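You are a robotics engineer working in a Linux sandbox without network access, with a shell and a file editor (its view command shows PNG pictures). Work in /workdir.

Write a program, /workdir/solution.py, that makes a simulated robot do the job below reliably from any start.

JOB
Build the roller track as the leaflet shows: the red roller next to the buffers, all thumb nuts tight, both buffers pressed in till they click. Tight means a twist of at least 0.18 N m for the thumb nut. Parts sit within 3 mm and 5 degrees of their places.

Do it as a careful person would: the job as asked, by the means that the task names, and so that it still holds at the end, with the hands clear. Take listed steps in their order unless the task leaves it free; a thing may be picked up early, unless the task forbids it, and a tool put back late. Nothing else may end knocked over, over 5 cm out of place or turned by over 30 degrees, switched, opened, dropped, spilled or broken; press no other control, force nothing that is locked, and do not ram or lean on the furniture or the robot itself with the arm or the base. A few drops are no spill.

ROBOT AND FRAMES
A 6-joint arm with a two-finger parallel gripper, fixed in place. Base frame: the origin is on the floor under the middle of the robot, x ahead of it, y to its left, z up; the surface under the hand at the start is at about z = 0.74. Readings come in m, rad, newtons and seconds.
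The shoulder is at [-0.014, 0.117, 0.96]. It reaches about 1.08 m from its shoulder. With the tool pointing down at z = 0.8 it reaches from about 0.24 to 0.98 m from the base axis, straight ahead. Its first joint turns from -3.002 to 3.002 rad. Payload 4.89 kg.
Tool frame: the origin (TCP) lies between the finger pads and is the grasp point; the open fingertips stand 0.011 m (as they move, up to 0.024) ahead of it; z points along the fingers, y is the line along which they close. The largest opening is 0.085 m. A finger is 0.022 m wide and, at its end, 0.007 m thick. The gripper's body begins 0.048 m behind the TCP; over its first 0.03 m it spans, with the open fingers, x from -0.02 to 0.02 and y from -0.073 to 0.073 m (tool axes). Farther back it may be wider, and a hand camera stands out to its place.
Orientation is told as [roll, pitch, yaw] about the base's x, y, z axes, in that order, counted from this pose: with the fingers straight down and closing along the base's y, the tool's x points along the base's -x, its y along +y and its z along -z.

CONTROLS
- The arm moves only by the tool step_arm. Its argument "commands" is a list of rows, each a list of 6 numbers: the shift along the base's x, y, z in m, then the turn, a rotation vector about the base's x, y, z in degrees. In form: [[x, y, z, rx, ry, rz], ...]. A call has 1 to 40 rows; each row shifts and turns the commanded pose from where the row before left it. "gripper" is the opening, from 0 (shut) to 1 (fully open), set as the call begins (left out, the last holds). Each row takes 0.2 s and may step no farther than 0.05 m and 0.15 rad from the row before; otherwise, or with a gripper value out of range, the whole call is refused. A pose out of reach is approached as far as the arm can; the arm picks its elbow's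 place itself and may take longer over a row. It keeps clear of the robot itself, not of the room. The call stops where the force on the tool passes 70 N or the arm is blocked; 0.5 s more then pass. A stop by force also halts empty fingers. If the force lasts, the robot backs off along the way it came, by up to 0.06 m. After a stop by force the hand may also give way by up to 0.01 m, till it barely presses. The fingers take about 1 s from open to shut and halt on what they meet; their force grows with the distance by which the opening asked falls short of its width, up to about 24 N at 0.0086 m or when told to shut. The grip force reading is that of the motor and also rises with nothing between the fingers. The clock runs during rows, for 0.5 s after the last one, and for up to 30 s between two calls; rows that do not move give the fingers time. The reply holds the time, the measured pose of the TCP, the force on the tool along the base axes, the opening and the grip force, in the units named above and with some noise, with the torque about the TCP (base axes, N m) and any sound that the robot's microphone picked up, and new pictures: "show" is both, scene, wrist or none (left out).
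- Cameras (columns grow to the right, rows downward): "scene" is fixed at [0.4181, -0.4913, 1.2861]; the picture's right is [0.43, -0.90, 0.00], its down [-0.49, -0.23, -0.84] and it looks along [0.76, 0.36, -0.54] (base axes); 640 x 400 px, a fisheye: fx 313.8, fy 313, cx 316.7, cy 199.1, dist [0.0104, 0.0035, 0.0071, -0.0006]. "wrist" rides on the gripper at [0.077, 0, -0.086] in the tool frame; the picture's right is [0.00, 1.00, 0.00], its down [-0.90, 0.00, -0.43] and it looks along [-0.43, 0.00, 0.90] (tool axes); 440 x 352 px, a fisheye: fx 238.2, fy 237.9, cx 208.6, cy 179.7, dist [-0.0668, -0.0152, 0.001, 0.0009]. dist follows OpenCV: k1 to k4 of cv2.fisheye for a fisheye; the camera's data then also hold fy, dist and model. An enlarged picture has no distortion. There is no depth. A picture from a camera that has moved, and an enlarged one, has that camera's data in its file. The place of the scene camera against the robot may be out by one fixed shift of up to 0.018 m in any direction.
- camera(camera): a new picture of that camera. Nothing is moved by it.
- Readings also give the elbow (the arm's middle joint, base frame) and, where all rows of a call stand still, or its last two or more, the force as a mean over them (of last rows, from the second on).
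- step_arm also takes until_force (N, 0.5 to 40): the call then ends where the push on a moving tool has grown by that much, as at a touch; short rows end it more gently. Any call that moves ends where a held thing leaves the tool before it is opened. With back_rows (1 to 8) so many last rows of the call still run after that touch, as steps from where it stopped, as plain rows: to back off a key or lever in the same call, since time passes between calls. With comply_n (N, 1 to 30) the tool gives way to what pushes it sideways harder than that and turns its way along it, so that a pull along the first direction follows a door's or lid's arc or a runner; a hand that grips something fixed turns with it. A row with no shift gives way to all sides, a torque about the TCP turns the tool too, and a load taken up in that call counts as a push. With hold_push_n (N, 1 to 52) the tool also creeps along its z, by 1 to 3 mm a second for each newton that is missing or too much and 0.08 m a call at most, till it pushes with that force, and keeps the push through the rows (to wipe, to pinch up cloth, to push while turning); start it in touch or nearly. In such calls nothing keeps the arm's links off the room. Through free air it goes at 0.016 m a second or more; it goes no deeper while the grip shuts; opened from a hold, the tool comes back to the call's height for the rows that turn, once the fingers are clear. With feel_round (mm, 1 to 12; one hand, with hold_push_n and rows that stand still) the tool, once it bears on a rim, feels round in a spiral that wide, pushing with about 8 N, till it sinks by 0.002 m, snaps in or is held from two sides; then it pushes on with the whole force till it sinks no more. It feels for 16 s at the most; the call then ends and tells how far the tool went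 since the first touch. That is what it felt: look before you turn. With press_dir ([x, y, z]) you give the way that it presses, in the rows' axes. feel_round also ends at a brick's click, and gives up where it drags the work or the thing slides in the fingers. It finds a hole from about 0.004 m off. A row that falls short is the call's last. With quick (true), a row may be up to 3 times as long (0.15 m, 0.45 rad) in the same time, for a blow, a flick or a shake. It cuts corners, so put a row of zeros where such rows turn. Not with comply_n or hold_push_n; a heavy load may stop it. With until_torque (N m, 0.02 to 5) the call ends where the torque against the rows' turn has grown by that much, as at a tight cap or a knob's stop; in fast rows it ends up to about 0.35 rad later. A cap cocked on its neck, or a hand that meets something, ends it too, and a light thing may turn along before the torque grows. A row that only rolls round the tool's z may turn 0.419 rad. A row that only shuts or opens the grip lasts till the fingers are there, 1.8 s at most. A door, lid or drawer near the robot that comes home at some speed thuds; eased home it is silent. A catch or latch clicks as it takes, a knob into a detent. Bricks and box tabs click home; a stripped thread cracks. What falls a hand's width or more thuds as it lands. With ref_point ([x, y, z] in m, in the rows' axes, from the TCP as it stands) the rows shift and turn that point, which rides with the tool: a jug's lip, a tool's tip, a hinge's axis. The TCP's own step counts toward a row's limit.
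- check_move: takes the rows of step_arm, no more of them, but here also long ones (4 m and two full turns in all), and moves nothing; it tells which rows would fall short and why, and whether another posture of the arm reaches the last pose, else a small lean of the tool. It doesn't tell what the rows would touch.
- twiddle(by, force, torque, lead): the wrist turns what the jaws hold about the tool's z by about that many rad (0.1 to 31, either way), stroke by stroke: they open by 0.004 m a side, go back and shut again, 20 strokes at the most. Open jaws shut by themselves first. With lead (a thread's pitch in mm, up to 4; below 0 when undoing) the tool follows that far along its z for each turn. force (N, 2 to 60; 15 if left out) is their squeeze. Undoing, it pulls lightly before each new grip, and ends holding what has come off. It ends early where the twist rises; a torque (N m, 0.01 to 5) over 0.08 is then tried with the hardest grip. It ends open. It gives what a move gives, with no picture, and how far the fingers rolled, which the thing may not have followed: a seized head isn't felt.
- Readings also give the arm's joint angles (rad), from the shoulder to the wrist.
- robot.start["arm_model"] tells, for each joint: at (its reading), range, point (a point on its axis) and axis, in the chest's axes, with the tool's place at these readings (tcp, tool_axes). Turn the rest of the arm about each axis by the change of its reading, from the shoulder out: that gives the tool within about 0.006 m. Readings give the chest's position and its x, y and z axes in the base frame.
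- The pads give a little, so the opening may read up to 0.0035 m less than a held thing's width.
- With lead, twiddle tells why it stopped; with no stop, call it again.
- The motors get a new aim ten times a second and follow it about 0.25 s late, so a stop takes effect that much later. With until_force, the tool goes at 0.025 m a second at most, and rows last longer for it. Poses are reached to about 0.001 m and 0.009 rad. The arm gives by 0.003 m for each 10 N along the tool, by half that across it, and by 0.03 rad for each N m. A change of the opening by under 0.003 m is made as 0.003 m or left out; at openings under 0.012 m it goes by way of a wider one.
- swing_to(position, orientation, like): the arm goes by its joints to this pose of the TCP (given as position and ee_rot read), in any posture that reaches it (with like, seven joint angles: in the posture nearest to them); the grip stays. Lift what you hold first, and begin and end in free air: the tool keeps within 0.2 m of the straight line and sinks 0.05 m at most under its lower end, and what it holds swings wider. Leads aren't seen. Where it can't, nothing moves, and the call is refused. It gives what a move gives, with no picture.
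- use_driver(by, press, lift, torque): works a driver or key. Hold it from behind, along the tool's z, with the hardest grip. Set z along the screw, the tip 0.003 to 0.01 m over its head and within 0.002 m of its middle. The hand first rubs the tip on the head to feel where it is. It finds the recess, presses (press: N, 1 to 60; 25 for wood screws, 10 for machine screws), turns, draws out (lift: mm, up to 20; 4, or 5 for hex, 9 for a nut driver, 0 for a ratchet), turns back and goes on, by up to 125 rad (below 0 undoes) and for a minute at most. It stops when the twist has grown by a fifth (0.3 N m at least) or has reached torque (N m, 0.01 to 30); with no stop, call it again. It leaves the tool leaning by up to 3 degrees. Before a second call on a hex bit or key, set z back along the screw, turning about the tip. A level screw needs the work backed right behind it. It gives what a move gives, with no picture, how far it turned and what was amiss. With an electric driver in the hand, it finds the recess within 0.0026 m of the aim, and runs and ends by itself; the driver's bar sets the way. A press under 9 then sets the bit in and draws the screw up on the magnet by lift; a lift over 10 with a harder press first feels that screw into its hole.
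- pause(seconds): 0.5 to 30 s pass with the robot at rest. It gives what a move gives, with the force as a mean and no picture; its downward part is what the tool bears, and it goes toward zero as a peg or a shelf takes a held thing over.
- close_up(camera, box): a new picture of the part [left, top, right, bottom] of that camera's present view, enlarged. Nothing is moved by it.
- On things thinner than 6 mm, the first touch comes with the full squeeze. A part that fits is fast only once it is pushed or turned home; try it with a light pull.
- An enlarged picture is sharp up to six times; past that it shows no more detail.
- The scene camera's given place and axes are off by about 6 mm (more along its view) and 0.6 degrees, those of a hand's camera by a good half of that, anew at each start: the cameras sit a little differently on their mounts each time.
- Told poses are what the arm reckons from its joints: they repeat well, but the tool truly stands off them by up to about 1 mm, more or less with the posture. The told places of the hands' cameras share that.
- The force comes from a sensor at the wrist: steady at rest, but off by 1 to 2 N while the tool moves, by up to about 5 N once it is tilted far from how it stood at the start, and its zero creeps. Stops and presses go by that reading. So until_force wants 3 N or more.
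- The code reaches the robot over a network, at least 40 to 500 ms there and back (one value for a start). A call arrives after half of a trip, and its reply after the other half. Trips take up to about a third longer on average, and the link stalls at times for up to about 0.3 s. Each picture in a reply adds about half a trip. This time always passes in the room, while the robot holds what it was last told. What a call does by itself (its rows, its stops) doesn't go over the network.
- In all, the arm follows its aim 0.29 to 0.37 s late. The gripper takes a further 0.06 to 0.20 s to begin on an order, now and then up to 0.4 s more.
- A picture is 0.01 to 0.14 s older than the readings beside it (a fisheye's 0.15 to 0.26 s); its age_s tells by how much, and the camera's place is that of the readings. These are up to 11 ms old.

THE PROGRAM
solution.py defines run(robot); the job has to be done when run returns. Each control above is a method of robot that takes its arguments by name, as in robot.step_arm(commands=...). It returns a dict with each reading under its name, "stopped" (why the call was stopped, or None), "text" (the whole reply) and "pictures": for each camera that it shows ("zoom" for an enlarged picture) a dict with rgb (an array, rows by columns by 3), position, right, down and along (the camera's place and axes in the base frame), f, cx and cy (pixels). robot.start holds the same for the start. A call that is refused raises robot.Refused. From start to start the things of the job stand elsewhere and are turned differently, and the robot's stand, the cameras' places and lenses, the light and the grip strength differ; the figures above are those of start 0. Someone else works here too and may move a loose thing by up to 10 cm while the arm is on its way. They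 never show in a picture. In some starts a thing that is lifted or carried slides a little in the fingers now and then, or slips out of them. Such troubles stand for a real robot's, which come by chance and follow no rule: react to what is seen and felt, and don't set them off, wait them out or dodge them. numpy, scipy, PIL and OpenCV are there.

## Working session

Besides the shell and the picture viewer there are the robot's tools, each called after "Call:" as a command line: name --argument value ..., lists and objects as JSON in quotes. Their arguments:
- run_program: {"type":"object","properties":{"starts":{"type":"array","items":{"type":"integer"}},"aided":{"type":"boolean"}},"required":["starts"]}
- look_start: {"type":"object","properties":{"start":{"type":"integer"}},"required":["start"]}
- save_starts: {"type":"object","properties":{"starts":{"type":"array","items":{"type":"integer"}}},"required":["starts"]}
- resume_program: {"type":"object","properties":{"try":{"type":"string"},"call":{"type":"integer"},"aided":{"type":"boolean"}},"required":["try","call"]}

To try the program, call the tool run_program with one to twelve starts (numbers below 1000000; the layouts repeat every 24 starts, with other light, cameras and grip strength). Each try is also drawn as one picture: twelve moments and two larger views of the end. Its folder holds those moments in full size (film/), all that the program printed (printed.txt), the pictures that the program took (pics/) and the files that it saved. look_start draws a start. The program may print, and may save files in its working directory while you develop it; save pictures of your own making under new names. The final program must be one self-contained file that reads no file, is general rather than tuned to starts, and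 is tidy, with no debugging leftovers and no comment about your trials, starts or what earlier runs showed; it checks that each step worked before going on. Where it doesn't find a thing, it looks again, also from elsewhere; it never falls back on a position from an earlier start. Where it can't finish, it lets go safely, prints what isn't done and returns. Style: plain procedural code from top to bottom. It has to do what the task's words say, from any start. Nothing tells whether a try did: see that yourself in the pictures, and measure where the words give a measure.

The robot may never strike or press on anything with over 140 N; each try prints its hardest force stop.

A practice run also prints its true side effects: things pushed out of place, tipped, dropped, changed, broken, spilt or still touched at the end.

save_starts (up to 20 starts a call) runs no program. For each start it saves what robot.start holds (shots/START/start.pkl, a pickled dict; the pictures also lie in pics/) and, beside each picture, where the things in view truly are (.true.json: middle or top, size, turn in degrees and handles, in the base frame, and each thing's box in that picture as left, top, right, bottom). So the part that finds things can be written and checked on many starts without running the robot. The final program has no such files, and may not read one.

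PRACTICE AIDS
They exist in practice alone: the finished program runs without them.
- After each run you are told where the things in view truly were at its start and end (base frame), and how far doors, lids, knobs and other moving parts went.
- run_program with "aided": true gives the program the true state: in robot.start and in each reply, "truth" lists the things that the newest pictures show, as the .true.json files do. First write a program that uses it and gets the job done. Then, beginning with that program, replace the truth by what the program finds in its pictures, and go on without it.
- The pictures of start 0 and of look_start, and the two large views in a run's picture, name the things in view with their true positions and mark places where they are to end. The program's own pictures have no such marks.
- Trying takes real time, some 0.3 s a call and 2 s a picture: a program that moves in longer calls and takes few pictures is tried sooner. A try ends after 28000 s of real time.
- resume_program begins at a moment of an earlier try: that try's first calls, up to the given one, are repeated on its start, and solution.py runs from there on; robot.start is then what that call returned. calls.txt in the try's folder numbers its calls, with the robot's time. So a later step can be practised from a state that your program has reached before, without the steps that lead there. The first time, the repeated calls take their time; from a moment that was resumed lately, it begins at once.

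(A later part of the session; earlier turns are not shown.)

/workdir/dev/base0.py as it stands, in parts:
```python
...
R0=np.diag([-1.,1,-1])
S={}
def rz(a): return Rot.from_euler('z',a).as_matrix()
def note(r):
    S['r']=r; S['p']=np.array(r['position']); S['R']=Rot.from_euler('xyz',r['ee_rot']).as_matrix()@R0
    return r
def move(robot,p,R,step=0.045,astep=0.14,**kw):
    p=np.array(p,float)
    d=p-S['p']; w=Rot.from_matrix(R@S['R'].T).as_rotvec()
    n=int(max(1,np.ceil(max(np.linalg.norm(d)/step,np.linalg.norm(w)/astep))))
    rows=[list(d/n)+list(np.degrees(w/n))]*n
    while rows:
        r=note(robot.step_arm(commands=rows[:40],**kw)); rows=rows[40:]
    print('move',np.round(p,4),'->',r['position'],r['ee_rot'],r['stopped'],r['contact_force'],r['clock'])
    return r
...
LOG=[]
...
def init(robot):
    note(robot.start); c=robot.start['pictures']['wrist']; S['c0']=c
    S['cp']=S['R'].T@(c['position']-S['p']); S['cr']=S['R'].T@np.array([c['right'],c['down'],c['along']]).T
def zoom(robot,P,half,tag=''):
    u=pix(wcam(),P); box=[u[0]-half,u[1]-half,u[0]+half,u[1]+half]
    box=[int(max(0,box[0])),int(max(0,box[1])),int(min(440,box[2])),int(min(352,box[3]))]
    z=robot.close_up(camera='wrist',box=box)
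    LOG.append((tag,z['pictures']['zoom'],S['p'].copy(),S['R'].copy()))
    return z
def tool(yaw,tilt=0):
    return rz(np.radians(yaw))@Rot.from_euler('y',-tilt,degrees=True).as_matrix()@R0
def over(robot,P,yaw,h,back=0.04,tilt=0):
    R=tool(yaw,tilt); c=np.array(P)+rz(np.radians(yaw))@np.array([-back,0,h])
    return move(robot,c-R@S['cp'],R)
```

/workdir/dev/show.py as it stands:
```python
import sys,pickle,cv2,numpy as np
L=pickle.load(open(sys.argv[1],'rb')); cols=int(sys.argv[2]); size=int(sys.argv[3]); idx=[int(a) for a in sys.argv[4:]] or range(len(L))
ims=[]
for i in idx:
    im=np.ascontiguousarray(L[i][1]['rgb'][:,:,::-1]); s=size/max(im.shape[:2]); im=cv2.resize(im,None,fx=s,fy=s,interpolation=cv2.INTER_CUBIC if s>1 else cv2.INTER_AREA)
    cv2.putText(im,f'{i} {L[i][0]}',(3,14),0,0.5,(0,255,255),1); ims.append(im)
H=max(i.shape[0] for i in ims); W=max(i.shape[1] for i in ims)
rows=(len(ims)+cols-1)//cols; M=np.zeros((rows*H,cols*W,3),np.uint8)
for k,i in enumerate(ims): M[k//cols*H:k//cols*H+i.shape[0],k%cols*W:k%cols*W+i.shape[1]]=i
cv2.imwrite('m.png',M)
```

View /workdir/m.png

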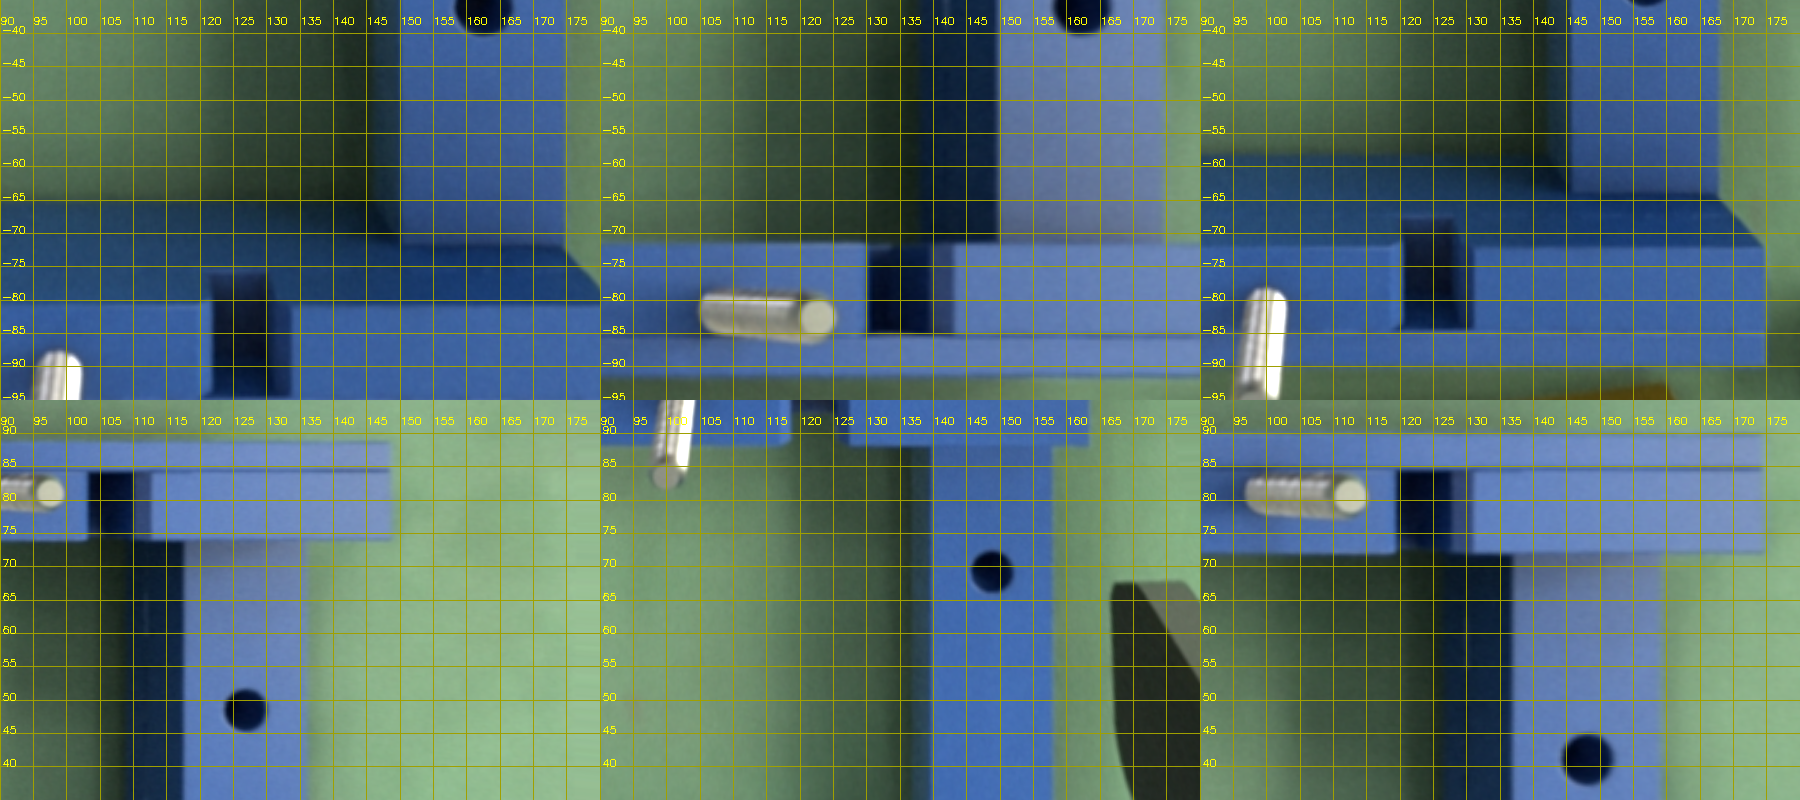

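```bash
cd /workdir; python3 - <<'E'
s=open('dev/base0.py').read()
s=s.replace("""    d=p-S['p']; w=Rot.from_matrix(R@S['R'].T).as_rotvec()""","""    d=p-S.get('cmdp',S['p']); w=Rot.from_matrix(R@S.get('cmdR',S['R']).T).as_rotvec(); S['cmdp']=p; S['cmdR']=R""")
s=s.replace("""    rows=[list(d/n)+list(np.degrees(w/n))]*n""","""    rows=[list(d/n)+list(np.degrees(w/n))]*n+[[0]*6]*2""")
s=s.replace("""    print('move',""","""    if r['stopped']: S['cmdp']=S['p']; S['cmdR']=S['R']
    print('move',""")
s+='''
def raw(robot,tag=''):
    z=robot.camera(camera='wrist'); LOG.append((tag,z['pictures']['wrist'],S['p'].copy(),S['R'].copy())); return z
'''
open('dev/base0.py','w').write(s)
E
cat dev/base0.py > solution.py; cat >> solution.py <<'E'
def run(robot):
    init(robot)
    c=np.array([0.567,-0.148,0.]); Rf=rz(np.radians(88))
    F=lambda x,y,z: c+Rf@np.array([x,y,0])+[0,0,z]
    move(robot,[0.55,0,1.0],R0)
    rng=np.random.default_rng(0)
    for k in range(6):
        over(robot,F(0,0,0.78)+rng.normal(0,0.02,3),rng.normal(0,8),0.22,0.03,rng.normal(0,5))
        over(robot,F(0,0,0.78),0,0.22,0.03); z=raw(robot,'rep')
    print(z.keys(), z['text'])
    z=zoom(robot,F(0,0,0.78),170,'rep'); print(z.keys())
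    for yaw in (45,90,135,90,0,-45,-90,-135,-180,-90):
        over(robot,F(0,0,0.78),yaw,0.22,0.03); raw(robot,'yaw%d'%yaw)
    for yaw,tilt,back in ((0,-25,0),(0,20,0.15),(90,-25,0),(0,-45,-0.1)):
        over(robot,F(0,0,0.78),yaw,0.22,back,tilt); raw(robot,'tilt%d'%tilt)
    pickle.dump(LOG,open('geo1.pkl','wb'))
    move(robot,[0.55,-0.15,0.95],R0)
E
```

```text
(no output)
```

Call:
run_program --starts '[0]'

```text
start 0: the program ran to its end; ended at 87 s after 49 calls; force stops 0; side effects: none; picture: runs/007_start0/film.png
truly, at the start (base frame, m): track frame middle [0.567, -0.148, 0.775], turned 88.0 degrees; steel roller middle [0.538, 0.294, 0.766], turned -87.0 degrees; steel roller middle [0.665, 0.14, 0.755], turned -88.0 degrees; steel roller middle [0.548, -0.422, 0.766], turned -55.0 degrees; steel roller middle [0.582, -0.471, 0.766], turned -55.0 degrees; steel roller middle [0.616, -0.521, 0.766], turned -55.0 degrees; red roller middle [0.541, 0.234, 0.766], turned -87.0 degrees; guide rail middle [0.712, -0.127, 0.748], turned -84.0 degrees; guide rail middle [0.792, -0.214, 0.748], turned -91.0 degrees; thumb nut middle [0.683, 0.062, 0.748], turned -62.0 degrees; thumb nut middle [0.923, 0.233, 0.748], turned -17.0 degrees; thumb nut middle [0.782, 0.228, 0.748], turned 23.0 degrees; thumb nut middle [0.716, 0.277, 0.748], turned 157.0 degrees; rubber buffer middle [0.748, -0.411, 0.75], turned 172.0 degrees; rubber buffer middle [0.934, -0.456, 0.75], turned -22.0 degrees; red lead middle [0.548, 0.529, 0.743]
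truly, at the end (base frame, m): track frame middle [0.567, -0.148, 0.775], turned 88.0 degrees; steel roller middle [0.538, 0.294, 0.766], turned -87.0 degrees; steel roller middle [0.665, 0.14, 0.755], turned -88.0 degrees; steel roller middle [0.548, -0.422, 0.766], turned -55.0 degrees; steel roller middle [0.582, -0.471, 0.766], turned -55.0 degrees; steel roller middle [0.616, -0.521, 0.766], turned -55.0 degrees; red roller middle [0.541, 0.234, 0.766], turned -87.0 degrees; guide rail middle [0.712, -0.127, 0.748], turned -84.0 degrees; guide rail middle [0.792, -0.214, 0.748], turned -91.0 degrees; thumb nut middle [0.683, 0.062, 0.748], turned -62.0 degrees; thumb nut middle [0.923, 0.233, 0.748], turned -17.0 degrees; thumb nut middle [0.782, 0.228, 0.748], turned 23.0 degrees; thumb nut middle [0.716, 0.277, 0.748], turned 157.0 degrees; rubber buffer middle [0.748, -0.411, 0.75], turned 172.0 degrees; rubber buffer middle [0.934, -0.456, 0.75], turned -22.0 degrees; roller cradle middle [0.582, -0.471, 0.755], turned -55.0 degrees
9138] -> [0.6141, -0.1489, 0.9142] [-0.002, 0.002, 0.005] None [0.4, 0.3, 0.2] 16.6
move [ 0.6059 -0.156   0.9147] -> [0.6061, -0.1566, 0.9151] [-0.003, -0.089, 0.061] None [1.1, 0.9, -0.9] 18.9
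move [ 0.6131 -0.1482  0.9138] -> [0.6134, -0.1483, 0.9142] [0.0, 0.002, 0.002] None [-0.2, 0.0, -0.1] 20.6
move [ 0.617  -0.1183  0.9068] -> [0.6172, -0.1187, 0.9072] [0.0, -0.08, 0.053] None [0.8, 0.3, -0.5] 23.0
move [ 0.6131 -0.1482  0.9138] -> [0.6136, -0.1484, 0.9142] [0.002, 0.0, 0.002] None [0.7, 1.4, 0.5] 24.7
move [ 0.6165 -0.1661  0.8968] -> [0.6168, -0.1659, 0.8971] [0.0, -0.023, -0.061] None [0.2, 0.7, -0.1] 27.0
move [ 0.6131 -0.1482  0.9138] -> [0.6138, -0.1488, 0.9138] [0.002, 0.0, -0.002] None [0.1, -0.1, -0.2] 28.8
dict_keys(['stopped', 'text', 'taken', 'pictures']) taken
dict_keys(['stopped', 'text', '0.43 times; it has an f, cx and cy of its own', 'pictures'])
move [ 0.5997 -0.1155  0.9138] -> [0.6005, -0.1162, 0.9142] [0.0, 0.0, 0.784] None [0.7, -0.1, -0.3] 33.0
move [ 0.5672 -0.1019  0.9138] -> [0.5678, -0.1023, 0.9141] [-0.002, -0.002, 1.569] None [0.9, 0.4, 0.1] 36.5
move [ 0.5345 -0.1153  0.9138] -> [0.5353, -0.1157, 0.914] [0.0, -0.002, 2.358] None [0.6, 0.3, 0.6] 39.9
move [ 0.5672 -0.1019  0.9138] -> [0.5682, -0.1022, 0.9142] [0.005, -0.002, 1.576] None [0.1, 0.1, 0.3] 43.3
move [ 0.6131 -0.1482  0.9138] -> [0.6139, -0.1494, 0.9143] [0.0, 0.005, -0.002] None [0.3, 0.7, 0.6] 47.8
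move [ 0.5995 -0.1807  0.9138] -> [0.5999, -0.1817, 0.9144] [-0.002, 0.0, -0.78] None [0.3, 0.9, 0.3] 51.2
move [ 0.5668 -0.1941  0.9138] -> [0.5672, -0.1953, 0.9143] [0.002, 0.0, -1.569] None [0.8, 0.2, 0.3] 54.6
move [ 0.5343 -0.1805  0.9138] -> [0.5348, -0.1806, 0.9144] [0.006, 0.0, -2.353] None [0.5, -0.2, -0.1] 58.1
move [ 0.5209 -0.1478  0.9138] -> [0.5218, -0.1487, 0.9144] [0.0, 0.002, -3.14] None [0.5, 0.3, 0.3] 61.4
move [ 0.5668 -0.1941  0.9138] -> [0.5672, -0.1954, 0.9144] [-0.003, 0.002, -1.571] None [0.2, 0.7, 0.0] 66.0
move [ 0.5995 -0.1482  0.8897] -> [0.5997, -0.1496, 0.8904] [0.002, 0.438, 0.002] None [-1.2, 0.1, 2.2] 70.6
move [ 0.518  -0.1482  0.945 ] -> [0.5181, -0.1494, 0.9454] [-0.005, -0.353, 0.002] None [1.5, 0.2, -1.9] 74.0
move [ 0.5672 -0.1155  0.8897] -> [0.5675, -0.117, 0.8897] [0.003, 0.438, 1.571] None [0.6, 0.5, 0.0] 78.9
move [ 0.6599 -0.1482  0.8852] -> [0.6599, -0.1497, 0.8846] [0.0, 0.791, -0.002] None [-1.5, 1.1, 3.9] 83.5
move [ 0.55 -0.15  0.95] -> [0.5501, -0.1517, 0.9497] [-0.002, 0.002, 0.002] None [0.5, 0.1, -0.2] 86.8
```

```bash
cd /workdir; cat > dev/vis.py <<'E'
import cv2
import numpy as np
from scipy.spatial.transform import Rotation

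def pose(shift=(0, 0, 0), turn=(0, 0, 0)):
    m = np.eye(4)
    m[:3, :3] = Rotation.from_rotvec(turn).as_matrix() if np.ndim(turn) == 1 else turn
    m[:3, 3] = shift
    return m
def apply(m, points):
    return np.asarray(points) @ m[:3, :3].T + m[:3, 3]
inv = np.linalg.inv
def unit(v):
    return v / np.maximum(np.linalg.norm(v, axis=-1, keepdims=True), 1e-12)
def make_view(picture):
    u, _, vt = np.linalg.svd(np.column_stack([picture['right'], picture['down'], picture['along']]))
    return dict(told=pose(picture['position'], u @ vt), f=np.array([picture['f'], picture.get('fy', picture['f'])]),
                c=np.array([picture['cx'], picture['cy']]), dist=picture.get('dist'), rgb=picture['rgb'].astype(np.float32))
def to_pixels(view, v):
    if view['dist'] is None:
        return view['c'] + view['f'] * v[..., :2] / np.maximum(v[..., 2:], 1e-4)
    r = np.maximum(np.hypot(v[..., 0], v[..., 1]), 1e-9)
    a = np.minimum(np.arctan2(r, v[..., 2]), 1.4)
    k = view['dist']; q=a*a
    return view['c'] + view['f'] * v[..., :2] * (a * (1 + q*(k[0] + q*(k[1] + q*(k[2] + q*k[3])))) / r)[..., None]
def sample(img,uv): return cv2.remap(img,uv[...,0].astype(np.float32),uv[...,1].astype(np.float32),cv2.INTER_LINEAR,borderMode=cv2.BORDER_REPLICATE)
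def box(lo,hi): return np.array([[x,y,z] for x in (lo[0],hi[0]) for y in (lo[1],hi[1]) for z in (lo[2],hi[2])],float)
def silhouette(pieces,eye,step):
    """sample points, outward directions"""
    axis=unit(unit(np.vstack(pieces)-eye).mean(0)); side=unit(np.cross(axis,[0.3,0.5,0.1])); B=np.array([side,np.cross(axis,side),axis])
    cones=[];P=[];N=[];K=[]
    for k,V in enumerate(pieces):
        d=(V-eye)@B.T; h=cv2.convexHull((d[:,:2]/np.maximum(d[:,2:],1e-3)).astype(np.float32),returnPoints=False)[:,0]
        a=V[h]; b=np.roll(a,-1,0); n=unit(np.cross(a-eye,b-eye)); n*=-np.sign(n@(V.mean(0)-eye))[:,None]; cones.append(n)
        ang=np.arccos(np.clip((unit(a-eye)*unit(b-eye)).sum(1),-1,1)); cum=np.r_[0,np.cumsum(ang)]; s=np.arange(step/2,cum[-1],step)
        i=np.searchsorted(cum,s)-1; t=(s-cum[i])/ang[i]
        P.append(a[i]+t[:,None]*(b-a)[i]); N.append(n[i]); K.append(np.full(len(s),k))
    P=np.vstack(P);N=np.vstack(N);K=np.concatenate(K); d=unit(P-eye); ok=np.ones(len(P),bool)
    for k,n in enumerate(cones): ok&=(K==k)|((d@n.T).max(1)>step*0.5)
    return P[ok],N[ok],K[ok]
FRAME=[box([-.175,.072,0],[.175,.09,.04]),box([-.175,-.09,0],[.175,-.072,.04]),box([.15,-.072,0],[.175,.072,.02]),box([-.175,-.072,0],[-.15,.072,.02])]
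def blue(pr): return np.clip((pr[...,2]-pr[...,1])/(pr[...,2]+pr[...,1]+10)/0.08,0,1)
def green(pr): return np.clip(-((pr[...,2]-pr[...,1])/(pr[...,2]+pr[...,1]+10))/0.05,0,1)*(pr[...,1]>pr[...,0]*1.15)
def match(view,M,P,N,reach):
    v=apply(M,P); u=to_pixels(view,v); dist=np.linalg.norm(v,axis=1)
    T=unit(np.cross(N@M[:3,:3].T,v)); t=unit(to_pixels(view,v+1e-4*T)-u); n=np.stack([-t[:,1],t[:,0]],1)
    g=((to_pixels(view,v+1e-4*N@M[:3,:3].T)-u)*n).sum(1)/1e-4; n*=np.sign(g)[:,None]; g=abs(g)
    h,w=view['rgb'].shape[:2]; ok=(u>6).all(1)&(u<[w-7,h-7]).all(1); idx=np.nonzero(ok)[0]; u=u[ok]; n=n[ok]; g=g[ok]
    r=max(2.5,reach*np.median(g)); s=np.arange(-r-3,r+3,0.5)
    pr=sample(view['rgb'],u[:,None]+s[None,:,None]*n[:,None])
    G=np.linalg.norm(pr[:,7:-5]-pr[:,5:-7],axis=2); gate=blue(pr[:,:-12])*green(pr[:,12:])
    k=np.clip((G*gate).argmax(1),1,G.shape[1]-2); i=np.arange(len(k))
    off=0.5*(G[i,k-1]-G[i,k+1])/np.minimum(G[i,k-1]-2*G[i,k]+G[i,k+1],-1e-6)
    good=((G*gate)[i,k]>4)&(abs(off)<1)
    return idx[good],(u+(s[k+6]+0.5*off)[:,None]*n)[good],n[good],g[good]
E
cat > dev/geo2.py <<'E'
import sys; sys.path.insert(0,'dev')
from vis import *
import pickle
from scipy.optimize import least_squares
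np.set_printoptions(precision=2,suppress=True,linewidth=200)
L=pickle.load(open('runs/007_start0/geo1.pkl','rb'))
V=[make_view(l[1]) for l in L]
def fit(views,x,free):
    x=x.copy()
    def mats(x): 
        F=pose([x[6],x[7],x[8]],[0,0,x[11]])@pose(turn=[x[9],x[10],0]); return [inv(v['told']@pose(x[:3],x[3:6]))@F for v in views]
    for reach in (0.006,0.003,0.0015,0.001):
        D=[]
        for v,M in zip(views,mats(x)):
            P,N,K=silhouette(FRAME,inv(M)[:3,3],2/v['f'][0]); i,e,n,g=match(v,M,P,N,reach); D.append((P[i],e,n,g))
        def res(y,split=False):
            x[free]=y; r=[((to_pixels(v,apply(M,P))-e)*n).sum(1)/g*1e3 for v,M,(P,e,n,g) in zip(views,mats(x),D)]
            return r if split else np.concatenate(r)
        y=least_squares(res,x[free],loss='cauchy',f_scale=reach*250,x_scale=1e-3).x; r=res(y,1)
    return x,r
x=np.r_[0.0042,-0.0012,-0.0005,np.radians([-.2,-.07,.35]),0.5673,-0.1473,0.74,0,0,np.radians(88.2)]
def pr(x): return f'{x[:3]*1e3} {np.degrees(x[3:6])} {x[6:9]*1e3} {np.degrees(x[9:])}'
x,r=fit(V,x,[0,1,2,3,4,5,6,7,8,11]); print(pr(x)); print(np.array([np.median(abs(a)) for a in r]))
for l,v in zip(L,V):
    y,r=fit([v],x,[6,7,8,11]); print(l[0],(y-x)[6:9]*1e3,np.degrees(y-x)[11].round(3),len(r[0]),np.median(abs(r[0])).round(3),np.median(r[0]).round(3),Rotation.from_matrix(l[3]@np.diag([-1,1,-1])).as_euler('xyz')*1e3)
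E
python3 dev/geo2.py
```

```text
[ 5.15  1.5  -4.41] [-0.1  -0.11  0.05] [ 567.32 -147.44  744.04] [ 0.    0.   88.44]
[0.26 0.31 0.29 0.29 0.25 0.25 0.3  0.24 0.23 0.24 0.27 0.26 0.25 0.24 0.29 0.28 0.22 0.28 0.22 0.28 0.4 ]
rep [ 0.15 -0.26  0.12] 0.006 757 0.225 0.108 [0. 2. 0.]
rep [0.22 0.07 0.1 ] -0.007 750 0.269 0.107 [2. 0. 3.]
rep [-0.05 -0.07  0.  ] 0.011 756 0.282 0.142 [-2.  2.  5.]
rep [-0.2   0.07  0.02] 0.008 753 0.248 0.123 [0. 2. 2.]
rep [-0.02 -0.   -0.03] 0.009 753 0.26 0.125 [2. 0. 2.]
rep [ 0.03 -0.11  0.09] 0.005 747 0.225 0.099 [ 2.  0. -2.]
rep [ 0.06 -0.06  0.16] 0.006 280 0.294 0.075 [ 2.  0. -2.]
yaw45 [ 0.03 -0.26  0.09] 0.005 621 0.235 0.117 [  0.   0. 784.]
yaw90 [ 0.   -0.21 -0.07] -0.02 541 0.198 0.083 [  -2.   -2. 1569.]
yaw135 [-0.05  0.07  0.13] 0.011 645 0.229 0.121 [   0.   -2. 2358.]
yaw90 [-0.04  0.09  0.05] -0.054 535 0.242 0.088 [   5.   -2. 1576.]
yaw0 [-0.09 -0.06 -0.12] 0.004 757 0.248 0.114 [-0.  5. -2.]
yaw-45 [-0.03  0.1   0.  ] -0.074 637 0.22 0.128 [  -2.    0. -780.]
yaw-90 [ 0.01  0.01 -0.09] -0.031 521 0.216 0.137 [    2.     0. -1569.]
yaw-135 [ 0.14  0.01 -0.12] 0.022 636 0.258 0.176 [    6.     0. -2353.]
yaw-180 [-0.04  0.04 -0.06] 0.059 768 0.262 0.109 [    0.     2. -3140.]
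yaw-90 [-0.01  0.01 -0.03] -0.044 531 0.207 0.104 [   -3.     2. -1571.]
tilt-25 [0.05 0.11 0.04] 0.03 691 0.258 0.111 [  2. 438.   2.]
tilt20 [-0.04  0.05 -0.01] -0.005 574 0.215 0.098 [  -5. -353.    2.]
tilt-25 [ 0.03  0.27 -0.04] 0.001 622 0.279 0.178 [   3.  438. 1571.]
tilt-45 [-0.26 -0.11 -0.21] 0.014 640 0.402 0.349 [  0. 791.  -2.]
```

```bash
cd /workdir; cat >> dev/geo2.py <<'E'
import collections
acc=collections.defaultdict(list); ims=[]
for j,v in enumerate(V):
    F=pose([x[6],x[7],x[8]],[0,0,x[11]]); M=inv(v['told']@pose(x[:3],x[3:6]))@F
    P,N,K=silhouette(FRAME,inv(M)[:3,3],2/v['f'][0]); i,e,n,g=match(v,M,P,N,0.001); P=P[i]
    r=-((to_pixels(v,apply(M,P))-e)*n).sum(1)/g*1e3
    for p,a in zip(P,r):
        key=tuple(int(round(q*1e3)) if any(abs(abs(q)-w)<1e-7 for w in ws) else None for q,ws in zip(p,([.15,.175],[.072,.09],[0,.02,.04]))); acc[key].append(a)
    if j in (0,8):
        im=cv2.resize(v['rgb'][:,:,::-1].astype(np.uint8),None,fx=2.2,fy=2.2,interpolation=cv2.INTER_CUBIC)
        for a,b,c in zip(e,n,r): cv2.line(im,tuple(((a+.5)*2.2).astype(int)),tuple(((a+.5+b*c*10)*2.2).astype(int)),(0,255,255) if c>0 else (0,0,255))
        ims.append(im[:600])
for k in sorted(acc,key=str):
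    if len(acc[k])>60: print(k,len(acc[k]),np.median(acc[k]).round(2),np.std(acc[k]).round(2))
cv2.imwrite('m.png',np.hstack(ims))
E
python3 dev/geo2.py | tail -22
```

```text
yaw-90 [-0.01  0.01 -0.03] -0.044 531 0.207 0.104 [   -3.     2. -1571.]
tilt-25 [0.05 0.11 0.04] 0.03 691 0.258 0.111 [  2. 438.   2.]
tilt20 [-0.04  0.05 -0.01] -0.005 574 0.215 0.098 [  -5. -353.    2.]
tilt-25 [ 0.03  0.27 -0.04] 0.001 622 0.279 0.178 [   3.  438. 1571.]
tilt-45 [-0.26 -0.11 -0.21] 0.014 640 0.402 0.349 [  0. 791.  -2.]
(-150, None, 0) 942 -0.36 0.38
(-175, -72, None) 74 -0.36 0.44
(-175, 72, None) 64 -1.35 0.99
(-175, None, 20) 924 -0.35 0.36
(-175, None, 40) 235 -0.15 0.37
(150, None, 0) 908 0.04 0.62
(175, -72, None) 67 -0.27 0.46
(175, None, 20) 870 0.03 0.35
(175, None, 40) 186 -0.03 0.74
(None, -72, 0) 2080 -0.16 0.35
(None, -72, 40) 96 -0.02 0.77
(None, -90, 0) 84 -2.08 0.94
(None, -90, 40) 2172 -0.07 0.43
(None, 72, 0) 2094 -0.21 0.52
(None, 72, 40) 93 -0.08 0.36
(None, 90, 0) 137 0.07 0.3
(None, 90, 40) 2391 -0.06 0.34
```

View /workdir/m.png

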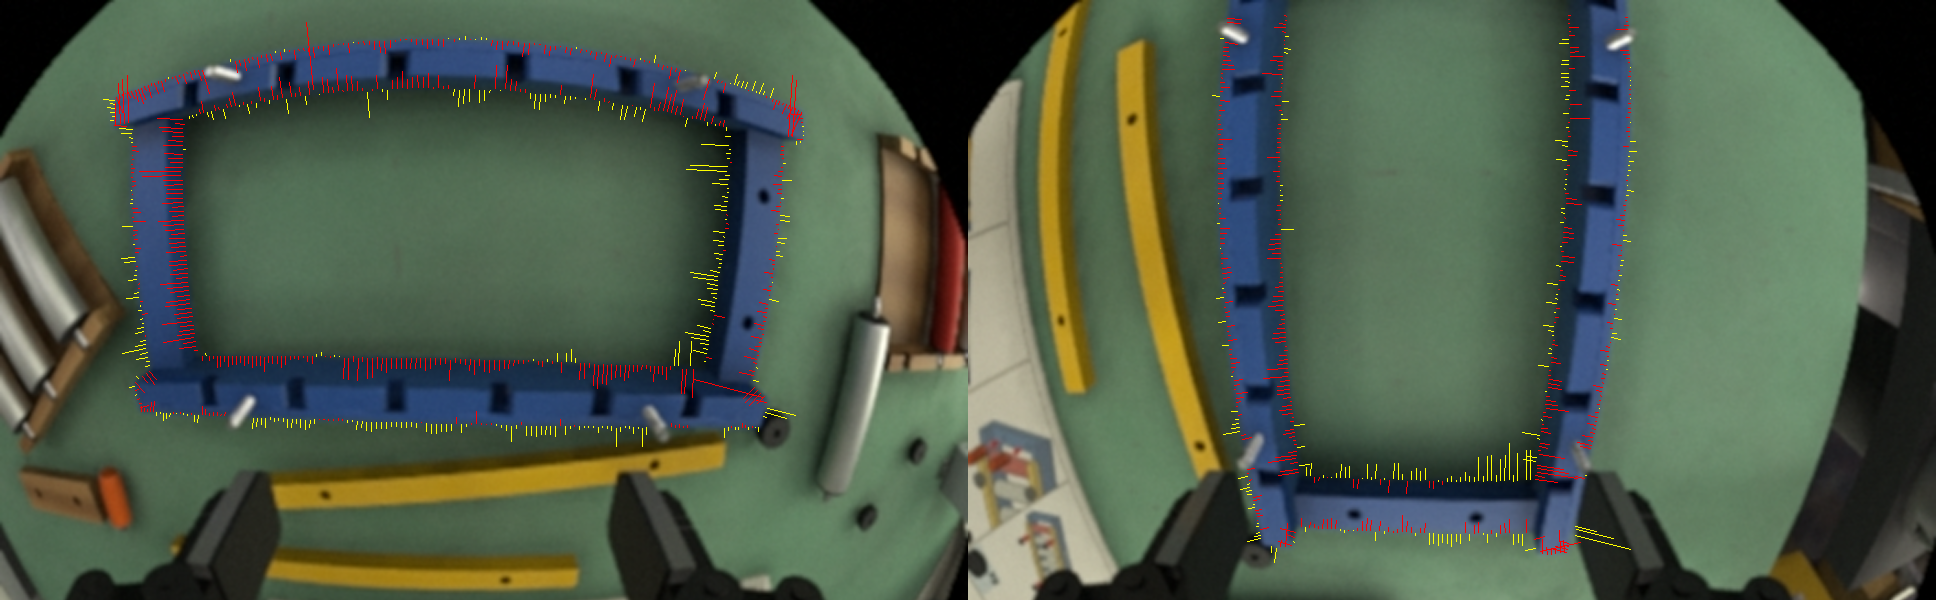

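```bash
cd /workdir; python3 - <<'E'
s=open('dev/base0.py').read()
s=s.replace("""    rows=[list(d/n)+list(np.degrees(w/n))]*n+[[0]*6]*2""","""    cum=np.round(np.outer(np.arange(n+1)/n,np.r_[d,np.degrees(w)]),4); rows=np.round(np.diff(cum,axis=0),4).tolist()+([[0]*6]*2 if 'until_force' not in kw else [])""")
s=s.replace("r['contact_force'],r['clock'])","r['contact_force'],r['torque'],r['grip_width'],r['gripper_force'],r['clock'],{k:v for k,v in r.items() if k not in KN})")
s+='''
KN={'stopped', 'text', 'clock', 'position', 'ee_rot', 'contact_force', 'torque', 'grip_width', 'gripper_force', 'joint angles', 'elbow', 'chest position', 'chest axes', 'truth', 'pictures', 'arm_model',"joints allow a turn about the tool's z of"}
def grip(robot,w):
    r=note(robot.step_arm(commands=[[0]*6],gripper=w/0.085)); print('grip',w,r['grip_width'],r['gripper_force'],r['contact_force'],r['torque'],r['clock'],{k:v for k,v in r.items() if k not in KN}); return r
def tr(r,name): print([(t['centre'],t['yaw'],t['tilt']) for t in r['truth'] if name in t['name']])
c=np.array([0.5673,-0.1473,0.74]); FY=88.2; Rf=rz(np.radians(FY))
F=lambda x,y,z: c+Rf@np.array([x,y,z])
'''
open('dev/base0.py','w').write(s)
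E
cat dev/base0.py > solution.py; cat >> solution.py <<'E'
def run(robot):
    init(robot)
    move(robot,[0.55,0,1.0],R0)
    for k,(x,y,z,yaw) in enumerate([(0.548,-0.422,0.766,35),(0.582,-0.471,0.766,35),(0.616,-0.521,0.766,35),(0.538,0.294,0.766,3),(0.665,0.14,0.755,2),(0.541,0.234,0.766,3)]):
        move(robot,[x,y,0.88],tool(yaw),gripper=0.046/0.085)
        move(robot,[x,y,z+0.04],tool(yaw))
        move(robot,[x,y,z+0.012],tool(yaw),until_force=6)
        grip(robot,0)
        move(robot,[x,y,0.88],tool(yaw))
        X=-0.125+0.05*k
        move(robot,F(X,0,0.14),tool(FY-90))
        move(robot,F(X,0,0.075),tool(FY-90)); raw(robot,'roller')
        if k==0: zoom(robot,S['p']+S['R']@[0.04,0,0.012],130,'roller')
        r=move(robot,F(X,0,0.040),tool(FY-90),until_force=5); raw(robot,'rollerin')
        r=grip(robot,0.04); tr(r,'roller')
        r=move(robot,F(X,0,0.14),tool(FY-90)); raw(robot,'after')
    for k,(x,y,z,yaw) in enumerate([(0.712,-0.127,0.748,-84)]):
        move(robot,[x,y,0.88],tool(yaw),gripper=0.034/0.085)
        move(robot,[x,y,z+0.05],tool(yaw))
        move(robot,[x,y,0.767],tool(yaw),until_force=6)
        grip(robot,0)
        move(robot,[x,y,0.88],tool(yaw))
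        Y=0.081
        move(robot,F(0,Y,0.14),tool(FY-180))
        move(robot,F(0,Y,0.105),tool(FY-180)); raw(robot,'rail')
        zoom(robot,S['p']+S['R']@[0.04,0,0.012],130,'rail')
        r=move(robot,F(0,Y,0.062),tool(FY-180),until_force=5); raw(robot,'railin')
        r=grip(robot,0.028); tr(r,'rail')
        r=move(robot,F(0,Y,0.14),tool(FY-180)); raw(robot,'after')
    pickle.dump(LOG,open('geo.pkl','wb'))
E
```

```text
(no output)
```

Call:
run_program --starts '[0]' --aided true

```text
start 0: the program ran to its end; ended at 177 s after 94 calls; force stops 0; side effects: none; picture: runs/008_start0/film.png
truly, at the start (base frame, m): track frame middle [0.567, -0.148, 0.775], turned 88.0 degrees; steel roller middle [0.538, 0.294, 0.766], turned -87.0 degrees; steel roller middle [0.665, 0.14, 0.755], turned -88.0 degrees; steel roller middle [0.548, -0.422, 0.766], turned -55.0 degrees; steel roller middle [0.582, -0.471, 0.766], turned -55.0 degrees; steel roller middle [0.616, -0.521, 0.766], turned -55.0 degrees; red roller middle [0.541, 0.234, 0.766], turned -87.0 degrees; guide rail middle [0.712, -0.127, 0.748], turned -84.0 degrees; guide rail middle [0.792, -0.214, 0.748], turned -91.0 degrees; thumb nut middle [0.683, 0.062, 0.748], turned -62.0 degrees; thumb nut middle [0.923, 0.233, 0.748], turned -17.0 degrees; thumb nut middle [0.782, 0.228, 0.748], turned 23.0 degrees; thumb nut middle [0.716, 0.277, 0.748], turned 157.0 degrees; rubber buffer middle [0.748, -0.411, 0.75], turned 172.0 degrees; rubber buffer middle [0.934, -0.456, 0.75], turned -22.0 degrees; red lead middle [0.548, 0.529, 0.743]
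truly, at the end (base frame, m): track frame middle [0.567, -0.148, 0.775], turned 88.0 degrees; steel roller middle [0.568, -0.122, 0.776], turned -92.0 degrees; steel roller middle [0.57, -0.072, 0.776], turned -92.0 degrees; steel roller middle [0.564, -0.272, 0.776], turned -92.0 degrees; steel roller middle [0.565, -0.222, 0.776], turned -92.0 degrees; steel roller middle [0.567, -0.172, 0.776], turned -92.0 degrees; red roller middle [0.571, -0.023, 0.776], turned -92.0 degrees; guide rail middle [0.486, -0.144, 0.792], turned -92.0 degrees; guide rail middle [0.792, -0.214, 0.748], turned -91.0 degrees; thumb nut middle [0.683, 0.062, 0.748], turned -62.0 degrees; thumb nut middle [0.923, 0.233, 0.748], turned -17.0 degrees; thumb nut middle [0.782, 0.228, 0.748], turned 23.0 degrees; thumb nut middle [0.716, 0.277, 0.748], turned 157.0 degrees; rubber buffer middle [0.748, -0.411, 0.75], turned 172.0 degrees; rubber buffer middle [0.934, -0.456, 0.75], turned -22.0 degrees; roller cradle middle [0.582, -0.471, 0.755], turned -55.0 degrees
ow lies on the row's line, as far along as the tool got"}
grip 0.04 0.0395 0.1 [0.2, -0.1, 0.3] [0.02, 0.03, 0.0] 148.6 {'mean force': [0.2, -0.23, 0.41]}
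[([0.568, -0.122, 0.776], -92.0, 0), ([0.57, -0.072, 0.776], -92.0, 110), ([0.564, -0.272, 0.776], -92.0, 0), ([0.565, -0.222, 0.776], -92.0, 0), ([0.567, -0.172, 0.776], -92.0, 0), ([0.571, -0.023, 0.776], -92.0, 0), ([0.541, 0.234, 0.755], -87.0, 0)]
move [ 0.5712 -0.0224  0.88  ] -> [0.5709, -0.0224, 0.8802] [-0.002, 0.003, -0.028] None [0.5, 0.6, 0.4] [-0.08, 0.06, -0.03] 0.0395 0.2 150.6 {'mean force': [0.16, 0.38, 0.46]}
move [ 0.712 -0.127  0.88 ] -> [0.7115, -0.127, 0.8799] [-0.004, 0.003, -1.464] None [0.4, 0.8, 0.3] [-0.11, 0.06, -0.01] 0.0336 0.0 155.0 {'mean force': [0.55, 0.57, 0.26]}
move [ 0.712 -0.127  0.798] -> [0.7117, -0.1269, 0.7978] [-0.004, 0.003, -1.464] None [0.4, 0.4, 0.8] [-0.06, 0.06, 0.01] 0.0336 0.1 156.9 {'mean force': [0.72, 0.33, 0.12]}
move [ 0.712 -0.127  0.767] -> [0.7116, -0.1269, 0.7666] [-0.004, 0.003, -1.464] None [0.1, 0.2, 0.4] [-0.03, 0.02, 0.01] 0.0336 0.1 159.2 {}
grip 0 0.0181 23.5 [-0.1, 0.3, 0.5] [-0.06, 0.02, -0.01] 161.0 {'mean force': [0.07, 0.2, 0.67]}
move [ 0.712 -0.127  0.88 ] -> [0.7114, -0.1266, 0.8797] [-0.004, 0.003, -1.464] None [0.6, 0.7, -1.0] [-0.1, 0.07, -0.03] 0.0181 23.7 163.1 {'mean force': [0.16, 0.59, -0.71]}
move [ 0.4863 -0.1448  0.88  ] -> [0.486, -0.1446, 0.8797] [-0.007, 0.002, -1.604] None [1.2, 0.2, -0.8] [-0.01, 0.17, -0.01] 0.0181 23.9 165.8 {'mean force': [0.33, 0.14, -0.7]}
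move [ 0.4863 -0.1448  0.845 ] -> [0.4862, -0.1447, 0.8452] [-0.007, 0.002, -1.604] None [0.3, 0.1, -0.1] [-0.03, 0.03, 0.0] 0.0181 24.2 167.5 {'mean force': [0.79, -0.08, -0.55]}
move [ 0.4863 -0.1448  0.802 ] -> [0.4861, -0.1445, 0.8109] [-0.007, 0.002, -1.604] stopped in row 1: the force on the tool changed by as much as was asked; the commanded pose now lies on the row's line, as far along as the tool got [0.3, 0.6, 2.2] [-0.26, 0.05, -0.01] 0.0181 24.0 171.8 {'stopped in row 1': "the force on the tool changed by as much as was asked; the commanded pose now lies on the row's line, as far along as the tool got"}
grip 0.028 0.0283 0.1 [0.5, 1.1, 0.1] [-0.16, 0.06, 0.01] 174.2 {'mean force': [0.35, 1.05, -0.1]}
[([0.486, -0.144, 0.792], -92.0, 0), ([0.792, -0.214, 0.748], -91.0, 0)]
move [ 0.4863 -0.1448  0.88  ] -> [0.486, -0.1443, 0.88] [0.005, -0.002, -1.604] None [0.0, -0.2, -0.6] [0.02, 0.0, -0.01] 0.0283 0.1 176.2 {'mean force': [-0.47, 0.16, -0.2]}
```

```bash
cd /workdir; sed -n '2,12p;46,56p' runs/008_start0/printed.txt | cut -c1-230; python3 dev/show.py runs/008_start0/geo.pkl 4 440 0 1 2 3 10 19 20 21
```

```text
move [ 0.548 -0.422  0.88 ] -> [0.5472, -0.4217, 0.8799] [0.0, -0.004, 0.609] None [0.4, 0.5, 0.6] [-0.07, 0.06, 0.0] 0.0464 0.0 6.8 {'mean force': [0.46, -0.22, 0.51]}
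move [ 0.548 -0.422  0.806] -> [0.5478, -0.4222, 0.8056] [0.0, -0.004, 0.609] None [0.3, 1.0, 0.1] [-0.15, 0.05, 0.0] 0.0464 0.0 8.7 {'mean force': [0.63, 0.3, 0.0]}
move [ 0.548 -0.422  0.778] -> [0.5475, -0.4219, 0.7779] [0.0, -0.004, 0.609] None [0.2, 0.6, 0.9] [-0.08, 0.01, 0.0] 0.0464 0.1 11.0 {}
grip 0 0.0296 23.9 [0.2, 0.8, 1.2] [-0.04, 0.0, 0.02] 12.9 {'mean force': [0.11, 0.63, 1.14]}
move [ 0.548 -0.422  0.88 ] -> [0.5475, -0.4216, 0.8801] [0.0, -0.004, 0.609] None [0.3, 0.6, -2.0] [-0.08, 0.04, -0.01] 0.0296 23.6 14.9 {'mean force': [0.09, 0.96, -1.55]}
move [ 0.5634 -0.2722  0.88  ] -> [0.5637, -0.2722, 0.8799] [0.003, 0.005, -0.03] None [-0.1, -0.2, -1.4] [0.03, -0.04, 0.0] 0.0296 24.0 17.4 {'mean force': [0.2, 0.25, -1.49]}
move [ 0.5634 -0.2722  0.815 ] -> [0.5635, -0.2717, 0.8153] [0.002, -0.002, -0.028] None [0.8, 0.7, -1.2] [-0.1, 0.11, 0.01] 0.0296 23.8 19.4 {'mean force': [0.91, 0.27, -1.47]}
move [ 0.5634 -0.2722  0.78  ] -> [0.5635, -0.2722, 0.7877] [0.002, -0.001, -0.031] stopped in row 1: the force on the tool changed by as much as was asked; the commanded pose now lies on the row's line, as far along as the tool g
grip 0.04 0.0409 0.0 [0.9, -0.1, 0.5] [0.01, 0.12, 0.0] 25.7 {'mean force': [0.8, -0.13, 0.42]}
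[([0.538, 0.294, 0.766], -87.0, 0), ([0.665, 0.14, 0.755], -88.0, 108), ([0.564, -0.272, 0.776], -92.0, 0), ([0.582, -0.471, 0.766], -55.0, 0), ([0.616, -0.521, 0.766], -55.0, 0), ([0.541, 0.234, 0.766], -87.0, 0), ([0.582, -0.471
move [ 0.5634 -0.2722  0.88  ] -> [0.5634, -0.2719, 0.8803] [-0.004, 0.002, -0.03] None [0.4, 0.5, -1.1] [-0.08, 0.04, -0.01] 0.0409 0.0 27.8 {'mean force': [0.17, 0.53, -0.39]}
move [0.665 0.14  0.88 ] -> [0.6649, 0.1403, 0.8799] [-0.002, -0.005, 0.03] None [0.5, 0.1, -0.3] [-0.02, 0.05, -0.01] 0.0456 0.0 106.1 {'mean force': [0.89, 0.79, -0.09]}
move [0.665 0.14  0.795] -> [0.665, 0.1401, 0.7953] [-0.002, 0.0, 0.028] None [0.3, 0.5, 0.9] [-0.05, 0.05, 0.0] 0.0456 0.0 108.0 {'mean force': [0.83, 0.3, 0.32]}
move [0.665 0.14  0.767] -> [0.6652, 0.1399, 0.7671] [-0.002, 0.0, 0.028] None [0.0, 0.4, 0.8] [-0.06, 0.0, 0.01] 0.0456 0.1 110.3 {}
grip 0 0.03 24.2 [0.4, -0.1, 0.8] [-0.04, 0.02, 0.03] 112.0 {'mean force': [0.28, 0.19, 0.8]}
move [0.665 0.14  0.88 ] -> [0.6649, 0.1401, 0.8803] [-0.002, 0.0, 0.028] None [0.2, 0.2, -1.7] [-0.03, 0.02, -0.01] 0.03 23.7 114.1 {'mean force': [-0.24, 0.28, -1.23]}
move [ 0.5697 -0.0723  0.88  ] -> [0.5694, -0.0727, 0.8797] [-0.002, 0.002, -0.037] None [0.4, 0.7, -1.8] [-0.09, 0.08, 0.0] 0.03 23.4 116.9 {'mean force': [-0.04, 0.1, -1.63]}
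move [ 0.5697 -0.0723  0.815 ] -> [0.5696, -0.0718, 0.8147] [-0.002, 0.002, -0.037] None [0.8, 0.1, -1.3] [-0.01, 0.1, 0.0] 0.03 24.1 118.8 {'mean force': [0.99, -0.06, -1.65]}
move [ 0.5697 -0.0723  0.78  ] -> [0.5701, -0.0724, 0.7884] [-0.002, 0.0, -0.037] stopped in row 1: the force on the tool changed by as much as was asked; the commanded pose now lies on the row's line, as far along as the tool got
grip 0.04 0.0401 0.1 [0.9, 0.3, 0.2] [-0.03, 0.14, 0.02] 124.2 {'mean force': [0.98, 0.2, 0.23]}
[([0.568, -0.122, 0.776], -92.0, 0), ([0.57, -0.072, 0.776], -92.0, 110), ([0.564, -0.272, 0.776], -92.0, 0), ([0.565, -0.222, 0.776], -92.0, 0), ([0.567, -0.172, 0.776], -92.0, 0), ([0.541, 0.234, 0.766], -87.0, 0), ([0.541, 0.23
move [ 0.5697 -0.0723  0.88  ] -> [0.5692, -0.0721, 0.8796] [-0.002, -0.002, -0.028] None [0.4, 0.4, -0.6] [-0.06, 0.05, -0.02] 0.0401 0.1 126.5 {'mean force': [0.07, 0.48, 0.01]}
```

View /workdir/m.png

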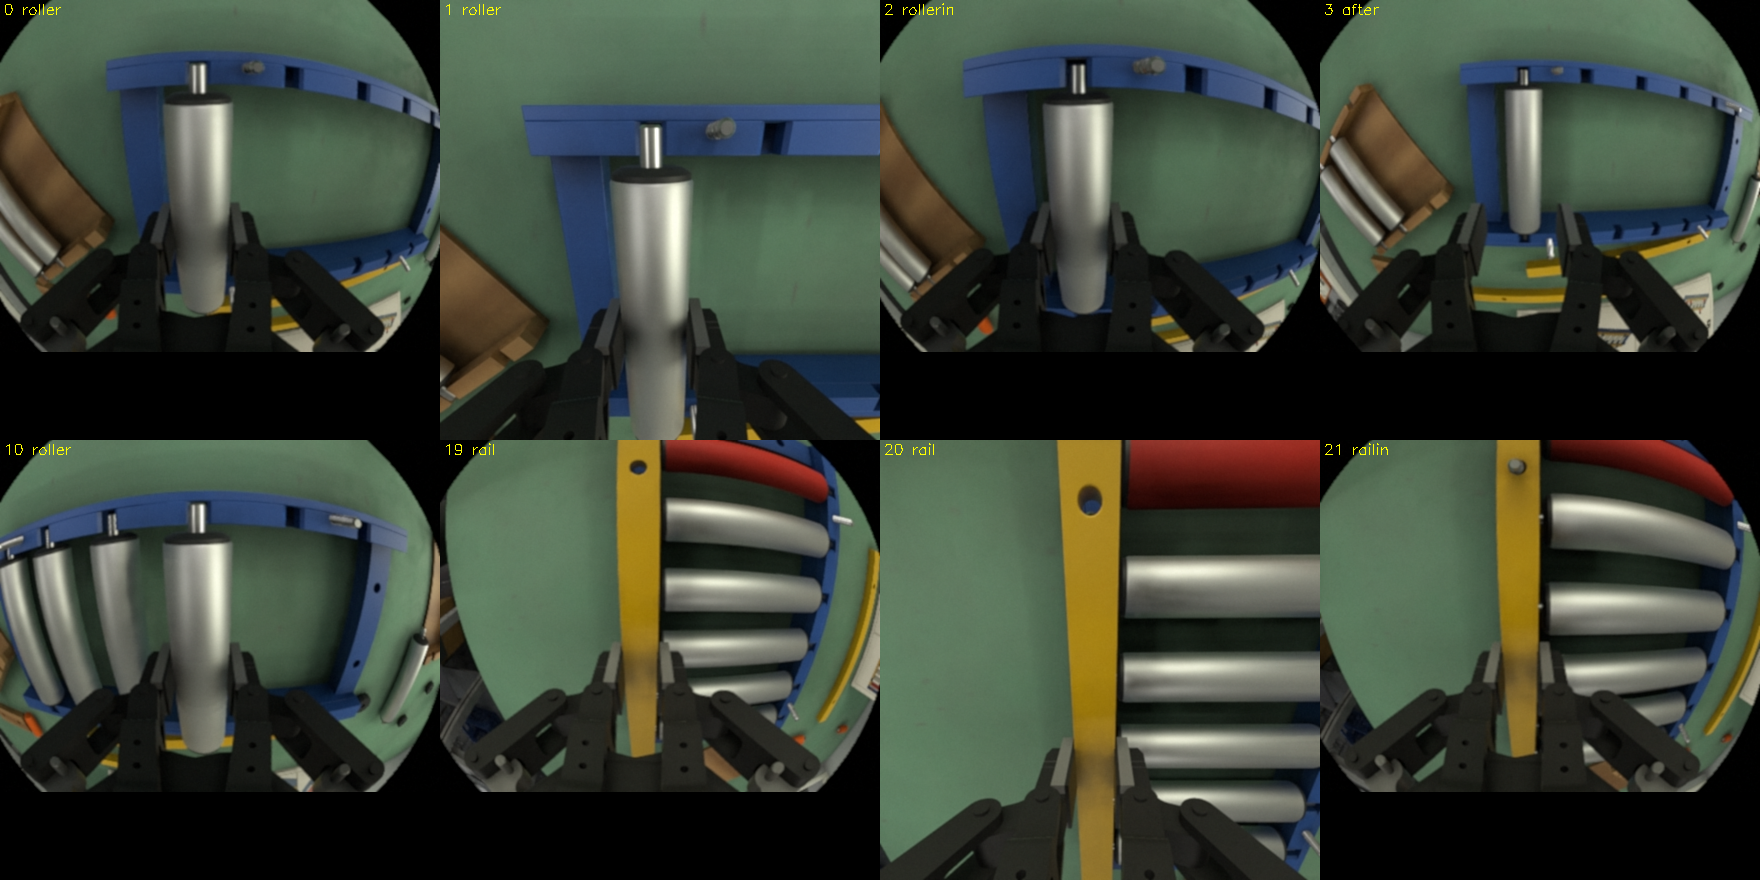

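```bash
cd /workdir; cat dev/base0.py > solution.py; cat >> solution.py <<'E'
def run(robot):
    note(robot.start); c=robot.camera(camera='wrist')['pictures']['wrist']; S['c0']=c
    S['cp']=S['R'].T@(c['position']-S['p']); S['cr']=S['R'].T@np.array([c['right'],c['down'],c['along']]).T
    for (x,y),(X,Y),off in (((0.683,0.062),(0.1,0.081),0),((0.716,0.277),(-0.1,0.081),0.0012)):
        move(robot,[x,y,0.88],tool(0),gripper=0.040/0.085)
        move(robot,[x,y,0.79],tool(0)); zoom(robot,[x,y,0.75],50,'prenut')
        move(robot,[x,y,0.767],tool(0),until_force=6)
        grip(robot,0)
        move(robot,[x,y,0.88],tool(0))
        move(robot,F(X+off,Y,0.14),tool(0))
        move(robot,F(X+off,Y,0.105),tool(0)); zoom(robot,S['p']+S['R']@[0,0,0.02],50,'nut')
        r=move(robot,F(X+off,Y,0.08),tool(0),until_force=4); zoom(robot,S['p']+S['R']@[0,0,0.02],50,'nuton')
        for i in range(5):
            r=note(robot.twiddle(by=31,force=15,torque=0.25,lead=1.0)); print(r['text']); tr(r,'nut'); zoom(robot,S['p']+S['R']@[0,0,0.02],50,'tw')
            if 'twist' in r['text'] or 'tight' in r['text']: break
        S['cmdp']=S['p']; S['cmdR']=S['R']
        r=move(robot,F(X,Y,0.14),S['R']); raw(robot,'after'); tr(r,'nut')
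    pickle.dump(LOG,open('geo.pkl','wb'))
E
```

```text
(no output)
```

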